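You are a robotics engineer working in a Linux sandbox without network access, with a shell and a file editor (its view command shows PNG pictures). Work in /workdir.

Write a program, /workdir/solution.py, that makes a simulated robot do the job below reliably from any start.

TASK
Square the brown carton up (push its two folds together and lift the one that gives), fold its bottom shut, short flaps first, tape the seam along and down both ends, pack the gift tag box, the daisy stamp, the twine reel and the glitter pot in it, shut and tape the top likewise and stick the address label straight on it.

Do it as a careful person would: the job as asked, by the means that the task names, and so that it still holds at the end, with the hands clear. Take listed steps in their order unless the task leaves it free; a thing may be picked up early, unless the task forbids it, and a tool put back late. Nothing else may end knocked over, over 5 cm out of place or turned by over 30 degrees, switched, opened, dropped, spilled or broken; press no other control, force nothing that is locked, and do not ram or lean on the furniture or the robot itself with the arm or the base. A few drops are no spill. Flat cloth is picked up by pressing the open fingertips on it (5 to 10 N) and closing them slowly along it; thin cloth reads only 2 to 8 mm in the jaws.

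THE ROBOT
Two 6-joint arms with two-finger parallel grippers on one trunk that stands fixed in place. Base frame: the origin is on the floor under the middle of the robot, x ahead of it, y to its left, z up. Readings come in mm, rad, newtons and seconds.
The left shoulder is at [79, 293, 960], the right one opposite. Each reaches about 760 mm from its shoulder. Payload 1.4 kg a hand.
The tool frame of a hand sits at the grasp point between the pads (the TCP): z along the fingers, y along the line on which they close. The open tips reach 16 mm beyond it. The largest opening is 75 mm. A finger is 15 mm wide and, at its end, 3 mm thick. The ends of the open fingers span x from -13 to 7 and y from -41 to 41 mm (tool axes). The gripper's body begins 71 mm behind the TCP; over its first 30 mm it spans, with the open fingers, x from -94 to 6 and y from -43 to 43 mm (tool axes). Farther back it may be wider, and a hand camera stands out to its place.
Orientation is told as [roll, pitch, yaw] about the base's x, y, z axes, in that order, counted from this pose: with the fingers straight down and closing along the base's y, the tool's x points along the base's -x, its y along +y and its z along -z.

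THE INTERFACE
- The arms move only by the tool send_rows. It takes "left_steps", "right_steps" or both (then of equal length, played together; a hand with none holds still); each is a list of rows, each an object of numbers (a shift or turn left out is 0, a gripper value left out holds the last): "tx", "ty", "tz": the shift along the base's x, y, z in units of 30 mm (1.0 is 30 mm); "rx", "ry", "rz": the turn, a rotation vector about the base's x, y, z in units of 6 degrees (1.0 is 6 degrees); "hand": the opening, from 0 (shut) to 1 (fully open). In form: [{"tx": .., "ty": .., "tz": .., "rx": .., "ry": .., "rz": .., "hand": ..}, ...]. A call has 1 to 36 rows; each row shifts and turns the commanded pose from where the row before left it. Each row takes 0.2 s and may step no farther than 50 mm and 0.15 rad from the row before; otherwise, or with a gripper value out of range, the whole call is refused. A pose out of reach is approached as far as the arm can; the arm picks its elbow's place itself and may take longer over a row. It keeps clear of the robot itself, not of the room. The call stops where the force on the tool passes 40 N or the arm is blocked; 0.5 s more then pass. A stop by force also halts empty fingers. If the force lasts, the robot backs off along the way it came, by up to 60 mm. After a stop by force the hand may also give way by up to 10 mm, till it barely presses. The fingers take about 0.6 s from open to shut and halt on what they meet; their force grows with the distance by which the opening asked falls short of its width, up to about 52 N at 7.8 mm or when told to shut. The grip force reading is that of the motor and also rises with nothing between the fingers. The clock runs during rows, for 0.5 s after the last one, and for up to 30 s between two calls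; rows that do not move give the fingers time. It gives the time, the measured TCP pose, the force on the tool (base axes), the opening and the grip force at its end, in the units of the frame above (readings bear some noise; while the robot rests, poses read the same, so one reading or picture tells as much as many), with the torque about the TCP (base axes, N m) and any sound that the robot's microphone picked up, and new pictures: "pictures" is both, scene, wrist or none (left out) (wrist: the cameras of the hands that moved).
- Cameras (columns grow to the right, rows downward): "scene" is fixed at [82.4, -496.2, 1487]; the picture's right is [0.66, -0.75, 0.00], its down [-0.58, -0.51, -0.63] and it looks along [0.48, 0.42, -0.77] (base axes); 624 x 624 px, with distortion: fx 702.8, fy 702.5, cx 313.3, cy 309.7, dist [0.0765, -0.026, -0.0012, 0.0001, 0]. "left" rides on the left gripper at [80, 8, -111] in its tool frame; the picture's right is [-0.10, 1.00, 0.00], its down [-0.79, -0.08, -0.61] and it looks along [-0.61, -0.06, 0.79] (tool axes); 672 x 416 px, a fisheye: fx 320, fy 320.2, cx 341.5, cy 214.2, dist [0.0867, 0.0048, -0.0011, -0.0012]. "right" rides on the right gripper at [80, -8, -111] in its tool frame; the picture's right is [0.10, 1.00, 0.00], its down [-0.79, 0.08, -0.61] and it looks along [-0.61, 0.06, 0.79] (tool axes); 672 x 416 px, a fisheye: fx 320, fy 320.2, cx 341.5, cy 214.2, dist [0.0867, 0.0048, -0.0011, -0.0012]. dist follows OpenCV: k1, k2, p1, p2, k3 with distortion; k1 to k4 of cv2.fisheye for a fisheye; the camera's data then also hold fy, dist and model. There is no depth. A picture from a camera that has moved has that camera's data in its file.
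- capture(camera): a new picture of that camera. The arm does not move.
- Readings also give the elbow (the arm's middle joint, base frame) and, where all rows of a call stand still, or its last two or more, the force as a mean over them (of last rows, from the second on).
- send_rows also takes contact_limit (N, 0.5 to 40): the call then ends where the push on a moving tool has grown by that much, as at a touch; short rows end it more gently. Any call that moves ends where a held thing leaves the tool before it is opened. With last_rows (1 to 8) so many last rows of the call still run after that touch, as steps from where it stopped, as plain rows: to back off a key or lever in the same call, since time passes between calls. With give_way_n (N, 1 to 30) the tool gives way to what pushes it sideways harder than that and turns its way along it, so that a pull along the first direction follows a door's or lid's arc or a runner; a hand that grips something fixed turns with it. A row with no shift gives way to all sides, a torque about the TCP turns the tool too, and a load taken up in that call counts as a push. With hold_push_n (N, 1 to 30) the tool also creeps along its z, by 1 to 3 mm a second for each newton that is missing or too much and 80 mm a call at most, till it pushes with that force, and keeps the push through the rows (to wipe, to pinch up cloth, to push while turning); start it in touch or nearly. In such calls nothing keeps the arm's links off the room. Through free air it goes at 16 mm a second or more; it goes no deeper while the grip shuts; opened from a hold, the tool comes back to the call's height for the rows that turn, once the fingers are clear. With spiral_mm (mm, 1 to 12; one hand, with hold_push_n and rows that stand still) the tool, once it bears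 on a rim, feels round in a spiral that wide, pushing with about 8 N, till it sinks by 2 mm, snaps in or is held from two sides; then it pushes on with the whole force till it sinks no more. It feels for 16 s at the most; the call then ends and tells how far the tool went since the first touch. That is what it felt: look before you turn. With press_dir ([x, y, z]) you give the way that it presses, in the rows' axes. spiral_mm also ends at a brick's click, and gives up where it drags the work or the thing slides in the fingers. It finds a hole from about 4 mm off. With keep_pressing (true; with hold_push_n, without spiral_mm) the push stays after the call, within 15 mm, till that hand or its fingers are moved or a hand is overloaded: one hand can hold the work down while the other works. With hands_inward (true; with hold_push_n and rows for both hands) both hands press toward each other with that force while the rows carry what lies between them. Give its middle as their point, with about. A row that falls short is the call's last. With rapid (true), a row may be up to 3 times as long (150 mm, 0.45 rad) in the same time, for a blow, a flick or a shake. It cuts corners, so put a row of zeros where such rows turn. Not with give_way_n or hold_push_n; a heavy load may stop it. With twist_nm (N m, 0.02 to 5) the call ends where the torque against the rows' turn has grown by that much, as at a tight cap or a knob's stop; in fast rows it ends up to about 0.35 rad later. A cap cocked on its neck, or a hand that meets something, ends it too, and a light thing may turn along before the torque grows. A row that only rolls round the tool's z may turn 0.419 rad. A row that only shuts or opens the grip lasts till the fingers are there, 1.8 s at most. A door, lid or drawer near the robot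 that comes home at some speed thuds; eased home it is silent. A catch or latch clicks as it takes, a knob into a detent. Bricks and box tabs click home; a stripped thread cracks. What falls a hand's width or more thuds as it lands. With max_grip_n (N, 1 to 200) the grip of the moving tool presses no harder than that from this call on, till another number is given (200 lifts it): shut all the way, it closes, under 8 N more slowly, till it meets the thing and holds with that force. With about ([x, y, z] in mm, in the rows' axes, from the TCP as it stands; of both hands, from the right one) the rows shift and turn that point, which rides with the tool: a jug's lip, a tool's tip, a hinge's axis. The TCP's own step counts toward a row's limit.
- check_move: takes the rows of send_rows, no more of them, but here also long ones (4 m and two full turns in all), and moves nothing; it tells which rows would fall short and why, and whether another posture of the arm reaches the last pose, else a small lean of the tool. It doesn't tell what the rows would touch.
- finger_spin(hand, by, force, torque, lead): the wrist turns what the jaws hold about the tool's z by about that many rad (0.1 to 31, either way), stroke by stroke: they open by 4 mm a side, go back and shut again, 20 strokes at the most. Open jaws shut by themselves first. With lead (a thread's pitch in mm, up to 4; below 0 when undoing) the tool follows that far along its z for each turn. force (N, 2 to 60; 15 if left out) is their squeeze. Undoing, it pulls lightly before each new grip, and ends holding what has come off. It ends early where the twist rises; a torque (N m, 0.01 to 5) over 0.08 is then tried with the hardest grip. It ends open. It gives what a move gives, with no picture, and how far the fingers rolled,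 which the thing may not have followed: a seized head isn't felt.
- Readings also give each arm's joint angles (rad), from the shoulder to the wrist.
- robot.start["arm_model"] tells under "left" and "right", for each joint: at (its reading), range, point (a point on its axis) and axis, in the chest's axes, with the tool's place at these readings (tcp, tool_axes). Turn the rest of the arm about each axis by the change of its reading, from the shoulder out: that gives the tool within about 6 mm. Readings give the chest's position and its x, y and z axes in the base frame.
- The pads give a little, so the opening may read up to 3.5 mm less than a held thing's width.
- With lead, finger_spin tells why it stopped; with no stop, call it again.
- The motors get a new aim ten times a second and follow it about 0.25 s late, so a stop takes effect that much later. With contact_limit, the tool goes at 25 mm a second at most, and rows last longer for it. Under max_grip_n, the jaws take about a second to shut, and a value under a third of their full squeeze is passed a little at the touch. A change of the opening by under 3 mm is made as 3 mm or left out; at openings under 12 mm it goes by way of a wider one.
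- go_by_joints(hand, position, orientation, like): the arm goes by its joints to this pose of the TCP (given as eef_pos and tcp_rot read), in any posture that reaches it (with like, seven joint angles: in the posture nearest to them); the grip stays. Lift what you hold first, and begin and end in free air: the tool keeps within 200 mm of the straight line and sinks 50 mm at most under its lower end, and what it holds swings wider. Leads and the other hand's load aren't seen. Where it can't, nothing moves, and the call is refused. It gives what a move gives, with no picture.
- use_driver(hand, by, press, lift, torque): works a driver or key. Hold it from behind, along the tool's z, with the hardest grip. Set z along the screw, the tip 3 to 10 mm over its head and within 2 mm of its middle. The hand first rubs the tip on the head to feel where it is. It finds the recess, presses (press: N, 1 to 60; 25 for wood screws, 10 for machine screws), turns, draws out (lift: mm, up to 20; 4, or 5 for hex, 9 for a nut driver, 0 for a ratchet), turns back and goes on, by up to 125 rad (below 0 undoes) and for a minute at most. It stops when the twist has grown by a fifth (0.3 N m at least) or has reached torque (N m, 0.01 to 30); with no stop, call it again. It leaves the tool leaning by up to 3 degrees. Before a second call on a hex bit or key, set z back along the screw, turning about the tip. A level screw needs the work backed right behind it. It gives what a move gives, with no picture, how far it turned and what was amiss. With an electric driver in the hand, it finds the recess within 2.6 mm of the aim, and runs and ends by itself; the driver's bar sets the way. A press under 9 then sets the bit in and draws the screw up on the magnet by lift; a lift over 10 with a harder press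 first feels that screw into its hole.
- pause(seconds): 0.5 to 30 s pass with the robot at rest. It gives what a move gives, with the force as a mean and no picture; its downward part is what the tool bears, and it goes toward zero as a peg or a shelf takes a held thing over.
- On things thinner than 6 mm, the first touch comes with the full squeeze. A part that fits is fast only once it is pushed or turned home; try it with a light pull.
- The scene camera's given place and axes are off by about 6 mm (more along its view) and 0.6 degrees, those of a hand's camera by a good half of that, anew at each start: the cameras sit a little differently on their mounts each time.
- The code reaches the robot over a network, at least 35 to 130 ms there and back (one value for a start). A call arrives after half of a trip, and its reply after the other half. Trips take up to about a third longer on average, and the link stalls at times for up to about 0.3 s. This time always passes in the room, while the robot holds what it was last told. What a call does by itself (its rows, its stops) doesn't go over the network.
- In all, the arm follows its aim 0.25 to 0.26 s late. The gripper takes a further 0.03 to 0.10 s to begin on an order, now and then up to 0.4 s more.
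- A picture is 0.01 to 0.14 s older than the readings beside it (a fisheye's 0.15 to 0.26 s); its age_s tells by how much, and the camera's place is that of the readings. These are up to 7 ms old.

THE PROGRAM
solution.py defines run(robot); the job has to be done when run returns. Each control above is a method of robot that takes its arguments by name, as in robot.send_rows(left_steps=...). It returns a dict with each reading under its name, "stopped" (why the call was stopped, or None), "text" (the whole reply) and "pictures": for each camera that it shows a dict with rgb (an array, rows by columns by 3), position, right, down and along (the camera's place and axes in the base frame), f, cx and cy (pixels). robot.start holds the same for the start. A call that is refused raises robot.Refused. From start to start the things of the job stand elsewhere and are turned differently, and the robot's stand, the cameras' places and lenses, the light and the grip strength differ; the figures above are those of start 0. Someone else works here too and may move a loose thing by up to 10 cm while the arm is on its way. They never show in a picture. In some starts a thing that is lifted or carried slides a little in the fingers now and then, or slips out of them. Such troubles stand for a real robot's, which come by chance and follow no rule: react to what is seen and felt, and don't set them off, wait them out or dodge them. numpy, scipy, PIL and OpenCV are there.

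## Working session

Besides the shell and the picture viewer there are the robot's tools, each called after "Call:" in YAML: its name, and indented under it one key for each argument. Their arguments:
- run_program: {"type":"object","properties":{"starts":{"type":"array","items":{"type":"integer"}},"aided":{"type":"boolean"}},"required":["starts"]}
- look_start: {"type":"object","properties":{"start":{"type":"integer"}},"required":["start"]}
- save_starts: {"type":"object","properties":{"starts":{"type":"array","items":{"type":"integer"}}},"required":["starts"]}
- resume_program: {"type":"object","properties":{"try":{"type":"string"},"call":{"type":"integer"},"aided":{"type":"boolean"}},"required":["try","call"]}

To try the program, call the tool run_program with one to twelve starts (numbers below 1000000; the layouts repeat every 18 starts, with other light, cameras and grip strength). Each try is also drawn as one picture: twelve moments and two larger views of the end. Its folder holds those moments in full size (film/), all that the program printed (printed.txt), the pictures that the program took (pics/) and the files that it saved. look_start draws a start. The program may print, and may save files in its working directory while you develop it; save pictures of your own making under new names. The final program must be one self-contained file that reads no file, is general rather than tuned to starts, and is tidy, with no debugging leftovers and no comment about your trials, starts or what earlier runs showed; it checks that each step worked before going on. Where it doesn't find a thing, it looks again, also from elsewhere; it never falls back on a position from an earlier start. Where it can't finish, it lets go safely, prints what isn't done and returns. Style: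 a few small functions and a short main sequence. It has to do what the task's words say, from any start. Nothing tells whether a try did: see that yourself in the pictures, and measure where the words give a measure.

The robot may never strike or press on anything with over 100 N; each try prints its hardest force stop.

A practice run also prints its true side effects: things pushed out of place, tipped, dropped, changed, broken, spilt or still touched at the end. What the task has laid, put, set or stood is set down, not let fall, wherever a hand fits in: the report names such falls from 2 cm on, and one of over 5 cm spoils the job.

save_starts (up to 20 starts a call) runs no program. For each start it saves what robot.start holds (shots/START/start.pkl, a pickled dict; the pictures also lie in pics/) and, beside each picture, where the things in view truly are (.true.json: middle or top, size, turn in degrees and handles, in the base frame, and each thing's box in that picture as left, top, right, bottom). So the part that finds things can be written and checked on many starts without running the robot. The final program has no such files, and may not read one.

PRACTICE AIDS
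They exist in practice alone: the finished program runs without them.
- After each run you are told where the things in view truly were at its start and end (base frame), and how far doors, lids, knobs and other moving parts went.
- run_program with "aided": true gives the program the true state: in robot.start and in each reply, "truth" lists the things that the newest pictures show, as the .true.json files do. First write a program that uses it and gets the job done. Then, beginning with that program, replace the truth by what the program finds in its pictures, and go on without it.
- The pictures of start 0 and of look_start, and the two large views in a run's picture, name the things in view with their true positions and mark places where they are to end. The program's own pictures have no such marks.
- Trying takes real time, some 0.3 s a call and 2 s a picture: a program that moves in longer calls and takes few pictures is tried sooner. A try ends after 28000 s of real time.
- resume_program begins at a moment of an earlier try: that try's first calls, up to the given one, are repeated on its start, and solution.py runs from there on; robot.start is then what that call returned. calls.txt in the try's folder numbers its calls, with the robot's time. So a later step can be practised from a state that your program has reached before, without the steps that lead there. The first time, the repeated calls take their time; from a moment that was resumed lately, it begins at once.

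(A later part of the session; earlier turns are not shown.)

```bash
cd /workdir; cat src/b_arm.py src/b_room.py src/c_rig.py
```

```text
# ---------------------------------------------------------------- arms

LINKS = vec([0, 0, 0], [20, 0, 0], [0, 0, 264], [245, 0, 60], [74, 0, 0], [0, 0, 0])
AXES = vec(Z, Y, Y, Y, Z, X)
FLANGE = pose((166.3, 0, -44), vec([0, 0, 1], [0, 1, 0], [-1, 0, 0]))
LOW = vec(-2.5, -1.536, -1.536, -1.536, -1.536, -2.06)
HIGH = vec(2.5, 2.06, 1.483, 1.536, 1.536, 2.06)
MASSES = vec(0, 1.3, 0.9, 0.46, 0.35, 0.8)
CENTRES = vec([0, 0, 0], [0, 0, 132], [125, 0, 55], [60, 0, 0], [10, 0, 0], [80, 0, 0])
SAG = np.radians([0.07, 0.07, 0.06, 0.3, 0.45, 0.45])
STIFFNESS = vec(80, 80, 80, 10, 10, 10)
FRICTION = np.radians([0.22, 0.55, 0.4, 0.4, 0.35, 0.35])
TIP = vec(-3, 0, 16)
# Spread of an arm's unknowns: joint offsets, camera mount, stand, sag.
SPREAD = np.r_[np.radians([0.4, 0.4, 0.4, 2.5, 2.5, 2.5]), [2.5] * 3, [0.005] * 3, 15, 15, 3, 0.001, 0.001, 0.006, SAG * 0.3]


class Arm:
    """One arm: its kinematics, the errors of its readings and the pose that it was last told."""

    def __init__(self, side):
        self.side = side
        self.sign = 1 if side == "right" else -1
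        self.base = vec(60, -300 * self.sign, 960)
        self.aim = None
        self.opening = 1.0
        self.errors, self.gains = np.zeros(len(SPREAD)), 1
        self.goal, self.push, self.slack = None, np.zeros(3), np.zeros(6)
        self.unload()

    def unload(self):
        """Forgets what the hand holds: its name, the grip on it, where it was taken, the balls that cover it and its weight."""
        self.load = self.grip = self.taken_at = None
        self.held, self.weight, self.weight_at, self.point = np.zeros((0, 4)), 0.0, TIP, TIP

    def read(self, reply):
        def get(name):
            return np.array(reply[f"{self.side}_{name}"], float)

        self.reading = pose(get("eef_pos"), Rotation.from_euler("xyz", get("tcp_rot")).as_matrix() @ DOWN)
        self.force, self.width = get("wrist_force"), float(get("gripper_width"))
        q = get("joint angles")
        self.q = vec(self.sign * q[0], q[1], q[3] - np.pi / 2, q[4], self.sign * (np.pi / 2 - q[5]), self.sign * q[6])
        if self.aim is None:
            self.aim = self.goal = self.reading
            self.wanted = self.q

    def frames(self, q):
        """The poses of the six links and of the tool."""
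        out = [pose(self.base)]
        for k in range(6):
            out.append(out[-1] @ pose(LINKS[k], turn(AXES[k], np.degrees(q[..., k]))))
        return out[1:] + [out[-1] @ FLANGE]

    def joints(self, T):
        """Joint angles for tool poses, and their least distance from a limit (negative: out of reach)."""
        W = T @ inv(FLANGE)
        x, y, z = np.moveaxis(W[..., :3, 3] - self.base, -1, 0)
        yaw = np.arctan2(y, x)
        R = turn(Z, -np.degrees(yaw)) @ W[..., :3, :3]
        swing = np.arcsin(np.clip(R[..., 1, 0], -1, 1))
        pitch = (np.arctan2(-R[..., 2, 0], R[..., 0, 0]) + np.pi / 2) % (2 * np.pi) - np.pi / 2
        roll = np.arctan2(-R[..., 1, 2], R[..., 1, 1])
        r, h = np.hypot(x, y) - 20 - 74 * np.cos(pitch), z + 74 * np.sin(pitch)
        upper, fore, span = 264.0, np.hypot(245, 60), np.hypot(r, h)
        bend = np.arccos(np.clip((span**2 - upper**2 - fore**2) / (2 * upper * fore), -1, 1))
        shoulder = np.arctan2(r, h) - np.arctan2(fore * np.sin(bend), upper + fore * np.cos(bend))
        elbow = bend - np.arctan2(245, 60)
        q = np.stack([yaw, shoulder, elbow, pitch - shoulder - elbow, swing, roll], -1)
        low, high = LOW + np.maximum(self.errors[:6], 0), HIGH + np.minimum(self.errors[:6], 0)
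        return q, np.minimum(np.minimum(q - low, high - q).min(-1), (upper + fore - 2 - span) / 100)

    def weight_torques(self, q):
        frames = np.array(self.frames(q)[:6])
        centres = np.einsum("nij,nj->ni", frames[:, :3, :3], CENTRES) + frames[:, :3, 3]
        outer = np.triu(np.ones((6, 6))) * MASSES
        moments = outer @ centres - outer.sum(1)[:, None] * frames[:, :3, 3]
        return np.einsum("ni,nij,nj->n", np.cross(moments, -0.00981 * Z), frames[:, :3, :3], AXES)

    def true(self, told=None, errors=None):
        """Where the tool really is when it reads the pose told."""
        e = self.errors if errors is None else errors
        q = self.joints(self.reading if told is None else told)[0]
        T = self.frames(q + e[:6] + (SAG + e[18:]) * self.weight_torques(q))[-1]
        return pose(self.base) @ nudge(e[12:18]) @ pose(-self.base) @ T

    def told(self, T):
        """The reading at which the tool really has the pose T."""
        told = T
        for _ in range(3):
            told = told @ inv(self.true(told)) @ T
        return told

    def torques(self, q):
        """The joint torques (N m) that the push and the thing held ask for."""
        return (self.levers(q, self.point) @ self.push + self.levers(q, self.weight_at) @ Z * self.weight) / 1000

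    def command(self, T, push):
        """The pose to tell, so that the soft joints bring the tool to T and it pushes there with this force."""
        q = self.joints(self.told(T))[0]
        self.slack = np.clip(self.slack + 4 * (q - self.wanted), -FRICTION, FRICTION)
        self.goal, self.push, self.wanted = T, push, q
        if push.any():
            self.push = push * min((self.strength(q, unit(push)) - self.weight * unit(push)[2]) / np.linalg.norm(push), 1)
        return self.frames(q + self.slack + self.torques(q) * (1 / STIFFNESS + SAG))[-1]

    def levers(self, q, point):
        """How a point of the tool moves (mm) as each joint turns."""
        frames = np.stack(self.frames(q), -3)
        axes = np.einsum("...nij,nj->...ni", frames[..., :6, :3, :3], AXES)
        return np.cross(axes, (frames[..., 6:, :3, :3] @ point + frames[..., 6:, :3, 3]) - frames[..., :6, :3, 3])

    def strength(self, q, way):
        """The hardest push (N) for which the hand does not trail its command so far that the arm counts as blocked."""
        turns = self.levers(q, self.point) @ way * (1 / STIFFNESS + SAG) / 1000
        give = np.linalg.norm(np.einsum("...n,...ni->...i", turns, self.levers(q, np.zeros(3))), axis=-1)
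        return 60 / np.maximum(give - 3.1, 2.05)

    def accept(self):
        """Takes the place at which the hand has come to rest in free air as the one that was asked for."""
        self.goal, self.push = self.now(), np.zeros(3)
        self.wanted = self.joints(self.told(self.goal))[0]
        self.aim = self.command(self.goal, self.push)

    def now(self):
        """Where the tool really is, with the give of the links under its load."""
        return self.true(self.frames(self.q - SAG * self.torques(self.q))[-1])

    def lag(self, but=np.zeros(3)):
        """How far the working point is short of its goal, and the further push that would take it there, but for their parts along a direction."""
        levers, rest = self.levers(self.q, self.point), np.eye(3) - np.outer(but, but)
        short = rest @ (apply(self.goal, self.point) - apply(self.now(), self.point))
        return short, rest @ np.linalg.solve(levers.T * (1 / STIFFNESS + SAG) @ levers / 1000 + np.eye(3), short)

    def camera(self, view, reading, errors=None):
        e = self.errors if errors is None else errors
        return self.true(reading, e) @ inv(reading) @ view.told @ nudge(e[6:12])

    def margin(self, T):
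        return self.joints(T)[1]

    def bearing(self, p):
        return np.degrees(np.arctan2(p[1] - self.base[1], p[0] - self.base[0]))


def facing(along, camera_side):
    """The tool's axes with the fingers along one direction and the camera on the given side."""
    z = unit(vec(*along))
    x = unit(camera_side - z * (z @ camera_side))
    return np.column_stack([x, np.cross(z, x), z])


def tip_at(point, R):
    return pose(point - R @ TIP, R)


def touch(points, normals, R):
    """Poses in which the end of the shut fingers lies on surfaces, and how steeply the fingers' sides rise from them."""
    x, y, z = np.moveaxis(np.einsum("...ij,...i->...j", R, normals), -1, 0)
    corner = np.stack([10 * np.tanh(5 * x), 3 * np.tanh(5 * y), 0 * z], -1)
    return tip_at(points + np.einsum("...ij,...j->...i", R, corner), R), -z - 0.75 * np.maximum(x, 0) - 0.2 * np.abs(y)


# ---------------------------------------------------------------- keeping clear

# Balls (x, y, z, radius) that cover the arm: one open finger, the hand, the wrist and the two long links.
FINGER = vec([-7, 2, 13, 3], [3, 2, 13, 3], [-13, 3, 3, 4], [2, 3, 3, 5], [-21, 5, -9, 6], [1, 5, -9, 6], [-10, 6, -16, 7],
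             [-33, 7, -25, 8], [-1, 7, -25, 8], [-18, 8, -32, 9], [-48, 10, -42, 11], [-3, 10, -42, 11], [-26, 12, -52, 13],
             [-80, 13, -62, 14], [-56, 14, -62, 15], [-6, 14, -62, 15])
HAND = vec(*[[x, y, -78, 18] for x in (-79, -44, -9) for y in (-30, 0, 30)], [-84, 0, -102, 16], [-44, 0, -108, 31], [-44, 0, -138, 31],
           [0, 0, -124, 9], [20, 0, -124, 9], [40, 0, -124, 9], [60, 0, -124, 9], [87, 0, -123, 22])
WRIST = vec([0, 0, 0, 42], [45, 0, 10, 42], [55, 0, 65, 45])
FOREARM = vec([0, 0, 0, 50], [60, 0, 55, 40], [120, 0, 60, 38], [180, 0, 60, 38])
UPPER_ARM = vec([0, 0, 70, 45], [0, 0, 135, 45], [0, 0, 200, 45])

# Boxes (two corners each) that cover the things, each in its own frame. The table and the room have the mat's frame.
TABLE_EDGE = -245
SHAPES = {"table": [((TABLE_EDGE, -900, -200), (500, 640, 0))],
          "room": [((-1500, 630, -700), (700, 900, 1500)), ((70, 400, 0), (330, 630, 130)), ((130, -700, 0), (400, -430, 100))],
          "trunk": [((-300, -400, 0), (170, 400, 900)), ((-900, -900, 1380), (1200, 900, 1900))],
          "leaflet": [((0, -230, 0), (150, 230, 360))], "tray": [((-92, -92, 0), (92, 92, 14))],
          "feeder": [((-34, -62, -75), (88, 62, 1))], "label": [((-57, -38, -2), (0, 38, 3))],
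          "gun": [((-153, -27, -29), (-20, -5, 16)), ((-15, -33, -29), (89, 64, 29)), ((80, -60, -29), (154, 30, 27))],
          "gift tag box": [((-35, -22.5, 0), (35, 22.5, 28))], "daisy stamp": [((-25, -18, 0), (25, 18, 25))],
          "twine reel": [((-20, -20, 0), (20, 20, 34))], "glitter pot": [((-18, -18, 0), (18, 18, 34))]}


def balls(arm, q, opening=None):
    """Centres and radii of the balls that cover an arm and what it holds."""
    parts = {6: np.vstack([FINGER, FINGER * (1, -1, 1, 1), HAND, arm.held]), 3: WRIST, 2: FOREARM, 1: UPPER_ARM}
    frames = arm.frames(q)
    centres = [part[:, :3] @ np.swapaxes(frames[k][..., :3, :3], -1, -2) + frames[k][..., None, :3, 3] for k, part in parts.items()]
    apart = 37.5 * np.asarray(arm.opening if opening is None else opening)[..., None, None] * frames[6][..., None, :3, 1]
    centres[0][..., :32, :] += apart * np.repeat((1, -1), 16)[:, None]
    return np.concatenate(centres, -2), np.concatenate([part[:, 3] for part in parts.values()])


def block(T, low, high):
    """A box between two corners in a frame."""
    low, high = vec(*low), vec(*high)
    return inv(T @ pose((low + high) / 2)).astype(np.float32), np.abs(high - low).astype(np.float32) / 2


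def blocks_of(name, T):
    return [block(T, low, high) for low, high in SHAPES[name]]


def distances(points, blocks):
    """Signed distance of each point from the nearest block."""
    points, least = points.astype(np.float32), np.float32(1e3)
    for T, half in blocks:
        beyond = np.abs(points @ np.swapaxes(T[..., :3, :3], -1, -2) + T[..., None, :3, 3]) - half
        outside = np.maximum(beyond, 0)
        deepest = np.maximum(np.maximum(beyond[..., 0], beyond[..., 1]), beyond[..., 2])
        least = np.minimum(least, np.sqrt(np.einsum("...i,...i", outside, outside)) + np.minimum(deepest, 0))
    return least


def arm_blocks(arm, T=None, opening=None):
    """Blocks that cover an arm, for the other one to avoid."""
    frames = arm.frames(arm.joints(arm.goal if T is None else T)[0])
    wide = 37.5 * (arm.opening if opening is None else opening)
    return [block(frames[6], (-25, -wide - 8, -12), (8, wide + 8, 16)), block(frames[6], (-55, -wide - 20, -45), (8, wide + 20, -12)),
            block(frames[6], (-94, -wide - 30, -112), (8, wide + 30, -45)), block(frames[6], (-75, -30, -166), (-13, 30, -112)),
            block(frames[6], (-13, -20, -142), (105, 20, -104)), block(frames[3], (-38, -38, -38), (98, 38, 105)),
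            block(frames[2], (-40, -38, 0), (245, 38, 98)), block(frames[1], (-45, -45, 0), (45, 45, 300))]


def room_left(arm, q, blocks, opening=None, touching=False):
    """The least gap between an arm and the blocks. At work, the fingertips may touch and the rest needs ever more room."""
    centres, radii = balls(arm, q, opening)
    if touching:
        radii = radii + np.r_[np.tile(np.clip((4 - FINGER[:, 2]) * 0.1, -8, 6) - 12 * (FINGER[:, 2] > 0), 2), np.full(len(radii) - 32, 6)]
    return (distances(centres, blocks) - radii).min(-1)


def orientations(step=15):
    """Tool axes in all directions that point level or downward, each at all rolls."""
    leans = [turn(Z, spin) @ turn(Y, -lean) @ turn(Z, -spin) for lean in range(0, 106, step * 2 // 3)
             for spin in np.linspace(0, 360, int(360 / step * np.sin(np.radians(lean))) + 1, endpoint=False)]
    return (np.array(leans)[:, None] @ turn(Z, np.arange(0, 360, step)) @ DOWN).reshape(-1, 3, 3)


ORIENTATIONS = orientations()
DOWNWARD = ORIENTATIONS[ORIENTATIONS[:, 2, 2] < -0.3]
STEEP = ORIENTATIONS[touch(Z, Z, ORIENTATIONS)[1] > 0.3]
TURNS, NEIGHBOURS = cKDTree(DOWNWARD.reshape(-1, 9)).query(DOWNWARD.reshape(-1, 9), 19)
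TURNS = 15 * TURNS**2


def rate(arm, paths, blocks, opening=None, touching=True):
    """Marks for paths (path, step, pose) by their distance from the joints' limits and from things: below 0 is no good."""
    q, margin = arm.joints(paths)
    marks = (margin.min(1) - 0.04) * 60
    marks[np.abs(np.diff(q, axis=1)).max((1, 2), initial=0) > 1.5] = -99
    good = marks > (0 if (marks > 1).sum() > 20 else -2)
    marks[~good] -= 50
    if good.any():
        gaps = room_left(arm, q[good], blocks, opening, touching).min(1)
        worst = np.minimum(marks[good], gaps)
        marks[good] = np.where(worst < 0, worst, 1 / (1 / (np.abs(marks[good]) + 1e-3) + 1 / (np.abs(gaps) + 1e-3) + 0.05))
    return marks


def route(arm, goal, blocks, want=30):
    """Joint angles on a clear way from where the arm is to the goal: direct, or by one or two places in between."""
    start, end = arm.joints(arm.goal)[0], arm.joints(goal)[0]
    ends = room_left(arm, np.array([start, end]), blocks)
    spread = 0

    def clear(a, b, count=70):
        q = a[..., None, :] + np.linspace(0, 1, count)[:, None] * (b - a)[..., None, :]
        need = np.minimum(*[least - 2 + 90 * (1 - spread) * np.abs(q - at).max(-1) for least, at in zip(ends, (start, end))])
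        return (room_left(arm, q, blocks) > np.minimum(need, want * (1 - spread))).all(-1)

    if clear(start, end):
        return [end]
    rng = np.random.default_rng(0)
    for spread in (0.1, 0.2, 0.3, 0.45, 0.6, 0.75):
        hands = arm.frames(start + rng.choice((0, 0, 0.2, 0.5, 0.8, 1, 1), (240, 1)) * (end - start))[-1]
< truncated lines 283-290 >
...d], axis=0) * (2, 2, 2, 1, 1, 0.5), axis=1).sum())
        for a, b in ways[:80]:
            if clear(a, b, 15) and clear(a, b) and clear(start, a) and clear(b, end):
                return [a, b, end]
    raise Trouble(f"the {arm.side} arm found no clear way")


# A plan is (merit, mark, path): the mark tells how much room the path leaves, the merit also counts what it costs.

def best(arm, paths, blocks, opening, cost=0):
    """The plan for the best of many paths for a hand at work."""
    marks = rate(arm, paths, blocks, opening)
    merits = np.where(marks > 0, 100 + marks - cost, marks - np.asarray(cost) / 10)
    k = np.argmax(merits)
    return merits[k], marks[k], paths[k]


def cheapest(costs, stiffness):
    """The total cost and the chain of neighbouring tool axes, one a step, that costs least."""
    totals, sources = costs[:, 0], []
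    for cost in costs.T[1:]:
        ways = totals[NEIGHBOURS] + stiffness * TURNS
        sources.append(np.take_along_axis(NEIGHBOURS, ways.argmin(1)[:, None], 1)[:, 0])
        totals = ways.min(1) + cost
    chosen = [totals.argmin()]
    for source in reversed(sources):
        chosen.insert(0, source[chosen[0]])
    return totals.min(), chosen


def smoothest(arm, poses, blocks, opening, costs, stiffness=1):
    """The plan that takes at each step one of the poses (axes, step), keeping clear and turning little."""
    steps = np.arange(poses.shape[1])
    blocks = [[(T[k] if T.ndim > 2 else T, half) for T, half in blocks] for k in steps]
    marks = np.column_stack([rate(arm, poses[:, k:k + 1], blocks[k], opening) for k in steps])
    costs = costs + np.where(marks > 0, 10 / (np.abs(marks) + 0.5), 30 - 20 * marks)
    for _ in range(25):
        total, chosen = cheapest(costs, stiffness)
        path, marked = poses[chosen, steps], marks[chosen, steps]
        turns = {k: rate(arm, slide(poses[chosen[k - 1], k], path[k], (0.3, 0.7))[None], blocks[k], opening)[0] for k in steps[1:] if chosen[k] != chosen[k - 1]}
        cuts = [k for k, mark in turns.items() if mark < 0.7 * marked[k - 1:k + 1].min()]
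        if not cuts or marked.min() < -3:
            break
        for k in cuts:
            costs[chosen[k - 1:k + 1], (k - 1, k)] += 2
    return 100 - total - 10 * len(cuts), min([*marked, *turns.values()]), path


def near(wanted, degrees):
    """The tool axes within an angle of the wanted ones, and how far off each is."""
    offs = np.degrees(np.linalg.norm(rotvec(ORIENTATIONS @ wanted.T), axis=1))
    return np.concatenate([[wanted], ORIENTATIONS[offs < degrees]]), np.r_[0, offs[offs < degrees]]


def weakness(arm, T, push, way=-Z):
    """By how many newtons a hand in these poses falls short of pushing so hard."""
    return np.maximum(push - arm.strength(arm.joints(T)[0], way), 0)


def above(arm, T, height, most=15):
    """Poses so much higher, leaning outward as far as the arm needs, up to so many degrees."""
    out = T[..., :3, 3] - arm.base
    leans = Rotation.from_rotvec((np.radians(np.linspace(0, most, 4))[:, None] * unit(np.cross(out, Z))[..., None, :]).reshape(-1, 3)).as_matrix()
    poses = pose(T[..., None, :3, 3] + height * Z, leans.reshape(T.shape[:-2] + (4, 3, 3)) @ T[..., None, :3, :3])
    least = np.minimum(arm.margin(poses), 0.11).argmax(-1)
    return np.take_along_axis(poses, least[..., None, None, None], -3)[..., 0, :, :]


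def lifted(T):
    return pose(40 * Z) @ T @ pose(-20 * Z)


# ---------------------------------------------------------------- moving

def row(A, B, opening):
    step = [*(B[:3, 3] - A[:3, 3]) / 30, *np.degrees(rotvec(B[:3, :3] @ A[:3, :3].T)) / 6, opening]
    return dict(zip(("tx", "ty", "tz", "rx", "ry", "rz", "hand"), map(float, step)))


def with_push(goal):
    return goal if isinstance(goal, tuple) else (goal, np.zeros(3))


class Rig:
    """The robot with both arms, and what it knows of the room."""

    def __init__(self, robot):
        self.robot = robot
        self.left, self.right = self.arms = Arm("left"), Arm("right")
        self.mat = self.scene_camera = self.carton = None
        self.or_else, self.unsure = [], []  # Other ways in which the carton may have come to lie, and flaps to be measured anew.
        self.places, self.homes, self.packed, self.sounds = {}, {}, {}, ""
        self.least, self.gains = -2.5, 1
        self.take(robot.start)

    def take(self, reply):
        self.reply = reply
        self.sounds += "".join(line for line in reply["text"].splitlines() if line.startswith("heard:"))
        for arm in self.arms:
            arm.read(reply)

    def heard(self, sound):
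        return sound in self.sounds

    def expect(self, fact, otherwise):
        if not fact:
            raise Trouble(otherwise)

    def adopt(self, arm, merit, mark, path):
        """The path of a plan, if it leaves room enough."""
        note("plan", arm.side, round(merit, 1), round(mark, 1))
        if mark < self.least:
            raise Trouble(f"the {arm.side} hand cannot get at its work")
        return path

    def choose(self, arm, paths, things, opening, cost=0, but=()):
        return self.adopt(arm, *best(arm, paths, self.fixtures(*things, but=but), opening, cost))

    def either(self, plans):
        """The arm that has the better plan, and its path."""
        arm = max(plans, key=lambda arm: plans[arm][0])
        return arm, self.adopt(arm, *plans[arm])

    def play(self, tracks, **options):
        """Sends poses, one a row, for one or both arms. Returns why it was stopped, if it was."""
        aims = {arm: [arm.aim] for arm in tracks}
        for poses in zip(*tracks.values()):
            n = int(np.max([gap(aims[arm][-1], T) / vec(48, 8.3) for arm, T in zip(tracks, poses)])) + 1
            for arm, T in zip(tracks, poses):
                aims[arm] += list(slide(aims[arm][-1], T, np.arange(1, n + 1) / n))
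        for first in range(0, len(aims[arm]) - 1, 36):
            parts = {arm: aims[arm][first:first + 37] for arm in tracks}
            rows = {arm.side + "_steps": [row(A, B, arm.opening) for A, B in zip(part, part[1:])] for arm, part in parts.items()}
            self.take(self.robot.send_rows(**rows, **options))
            short = re.search(r"out of reach.*?row (\d+)", self.reply["text"])
            for arm, part in parts.items():
                arm.aim = part[int(short[1]) - 1 if short else -1]
            if self.reply["stopped"]:
                note("STOPPED", self.reply["stopped"])
                for arm in self.arms:
                    arm.push = np.zeros(3)
                    arm.accept()
                    arm.aim = arm.reading
                return self.reply["stopped"]
            if short:
                note("STOPPED", "short", [gap(arm.aim, aims[arm][-1]) for arm in tracks])
                return None if all(within(arm.aim, aims[arm][-1], 35, 12) for arm in tracks) else "out of reach"
        return None

    def follow(self, paths, speed=30, **options):
        """Moves arms through true poses, each alone or with the force to push with, at speed mm a row."""
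        tracks = {arm: [] for arm in paths}
        for goals in zip(*[map(with_push, path) for path in paths.values()]):
            far = np.max([(*gap(arm.goal, T), np.linalg.norm(push - arm.push)) for arm, (T, push) in zip(paths, goals)], axis=0)
            n = int(max(far[0] / speed, far[1] / min(speed / 3, 6.5), far[2] / min(speed / 2.5, 3))) + 1
            for arm, (T, push) in zip(paths, goals):
                start, before = arm.goal, arm.push
                tracks[arm] += [arm.command(between(start, T, k / n), before + (push - before) * k / n) for k in range(1, n + 1)]
        return self.play(tracks, **options)

    def go(self, paths, speed=30, **options):
        """Like follow, where a stop means that something went wrong."""
        stopped = self.follow(paths, speed, **options)
        self.expect(not stopped, f"a hand was stopped: {stopped}")

    def move(self, goals, speed=30, within=None):
        """Moves hands through free air, and goes on correcting till they are within so many mm."""
        for _ in range(4):
            self.go({arm: [T] for arm, T in goals.items()}, speed)
            for arm in goals:
                arm.accept()
            if not within or all(gap(arm.goal, T)[0] < within for arm, T in goals.items()):
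                break

    def work(self, paths, speed=10, within=5, most=7, helper=None, across=False):
        """Follows paths of (pose, push) against a resistance. Each push but the helper's is mended by up to so many newtons
        as its hand lags, or as it lags across the push."""
        extras = {arm: np.zeros(3) for arm in paths}
        for goals in zip(*paths.values()):
            for attempt in range(3):
                stopped = self.follow({arm: [(T, push + extras[arm])] for arm, (T, push) in zip(paths, goals)}, speed)
                self.expect(attempt < 2 or not stopped, f"a hand was stopped at work: {stopped}")
                lags = {arm: arm.lag(unit(push) if across else 0 * push) for arm, (_, push) in zip(paths, goals) if arm is not helper}
                for arm, (_, more) in lags.items():
                    extra = extras[arm] + (0.5 if across else 0.8) * more
                    extras[arm] = extra / max(np.linalg.norm(extra) / most, 1) * (not stopped)
                if not stopped and all(np.linalg.norm(short) < within for short, _ in lags.values()):
                    break
            self.expect(all(np.linalg.norm(short) < 45 for short, _ in lags.values()), "a hand has lost its work")
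            brief(self, *[x for arm in paths for x in (arm.side[0], arm.lag()[0], arm.push)])

    def worked_on(self, angles):
        """Notes the angles at which upper flaps should come to rest."""
        self.carton.folds.update({(*flap, 1): angle for flap, angle in angles.items()})
        self.unsure = list(angles)

    def other(self, arm):
        return self.arms[arm is self.left]

    def fixtures(self, *things, but=()):
        """The blocks of the room, with these further ones."""
        return [part for name, T in self.places.items() if name not in but for part in blocks_of(name, T)] + list(things)

    def around(self, arm, *things):
        """All that an arm has to keep clear of on its way: the room, the carton, the other arm and these blocks."""
        return self.fixtures(*arm_blocks(self.other(arm)), *(self.carton.blocks() if self.carton else ()), *things)

    def travel(self, arm, goal, things=(), speed=40, within=None):
        """Takes a hand to a pose by a clear way."""
        q, path = arm.joints(arm.goal)[0], []
        for via in route(arm, goal, self.around(arm, *things)):
            count = int(np.abs(via - q).max() / 0.04) + 1
            poses = arm.frames(q + (via - q) * np.linspace(0, 1, count + 1)[1:, None])[-1]
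            for T, following in zip(poses, [*poses[1:], None]):
                far = following is None or gap(path[-1] if path else arm.goal, following) / vec(speed, 6.5)
                if np.max(far) >= 1:
                    path.append(T)
            q, path = via, path + path[-1:]
        self.go({arm: path}, speed)
        arm.accept()
        if within and gap(arm.goal, goal)[0] > within:
            self.move({arm: goal}, within=within)

    def grip(self, openings, rows=3, **options):
        for arm, opening in openings.items():
            arm.opening = opening
        self.play({arm: [arm.aim] * rows for arm in openings}, **options)

    def wait(self, seconds):
        self.take(self.robot.pause(seconds=seconds))

    def park(self, arm, out=0):
        self.travel(arm, pose(arm.base, turn(Z, -arm.sign * out)) @ pose((210, 0, 50), turn(Y, -15) @ DOWN), speed=45)

    def rest(self, *arms):
        """Takes hands out of the way: to a clear place on their own side, where they hide the least from the scene camera."""
        outs = np.arange(125, -21, -5)
        watched = apply(self.mat, [*itertools.product(range(-230, 91, 80), range(-380, 381, 40), (0, 170))])
        for arm in arms:
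            poses = pose(arm.base, turn(Z, -arm.sign * outs)) @ pose((220, 0, 70), turn(Y, -20) @ DOWN)
            rooms = room_left(arm, arm.joints(poses)[0], self.around(arm))
            hides = vec(*[hidden(self.scene_camera[:3, 3], watched, arm_blocks(arm, T, 1)).mean() for T in poses])
            goal = poses[np.argmax(np.minimum(rooms, 30) - 30 * ndimage.maximum_filter1d(hides, 3) - np.abs(outs - 65 - 25 * arm.sign) / 50)]
            if not within(arm.goal, goal, 30, 10):
                self.travel(arm, goal)

    def look(self, arm=None):
        """A picture of the scene camera or of a hand's camera, with the arms marked in it."""
        if arm is None:
            view = View(self.robot.capture(camera="scene")["pictures"]["scene"], self.scene_camera, self.gains)
        else:
            self.wait(0.5)
            view = View(self.robot.capture(camera=arm.side)["pictures"][arm.side], gains=arm.gains)
            view.T = arm.camera(view, arm.reading)
        for each in self.arms:
            centres, radii = balls(each, each.joints(each.now())[0], each.width / 75)
            apart = np.linalg.norm(centres - view.T[:3, 3], axis=1) > 3 * radii + 45
            view.cover(centres[apart], radii[apart] + (1 if each is arm else 5))
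        return view


class Rehearsal(Rig):
    """A copy of the rig that only imagines its moves, and keeps the worst mark of its plans."""

    def __init__(self, rig, least):
        vars(self).update(copy.deepcopy({**vars(rig), "robot": None, "reply": None}), least=least, worst=99)

    def adopt(self, arm, merit, mark, path):
        self.worst = min(self.worst, mark)
        return super().adopt(arm, merit, mark, path)

    def follow(self, paths, *_, **__):
        for arm, path in paths.items():
            arm.goal = with_push(path[-1])[0]
            arm.q = arm.joints(arm.told(arm.goal))[0]

    def move(self, goals, *_, **__):
        self.follow({arm: [T] for arm, T in goals.items()})

    def travel(self, arm, goal, things=(), **_):
        route(arm, goal, self.around(arm, *things))
        self.move({arm: goal})

    def skip(self, *_, **__):
        pass

    work = follow
    play = wait = expect = skip


def rehearsed(rig, options, step, enough=1.5):
    """The first of the options with which a step goes well in thought, or else the one with which it goes best."""
    least, chosen = rig.least + 1, None
    for option in options:
        trial = Rehearsal(rig, least)
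        try:
            step(trial, option)
        except Trouble:
            continue
        least, chosen = trial.worst, option
        if least > enough:
            break
    if chosen is None:
        raise Trouble("there is no place where the hands can do the work")
    note("rehearsed", step.__name__, [k for k, option in enumerate(options) if option is chosen], round(least, 1))
    return chosen
```

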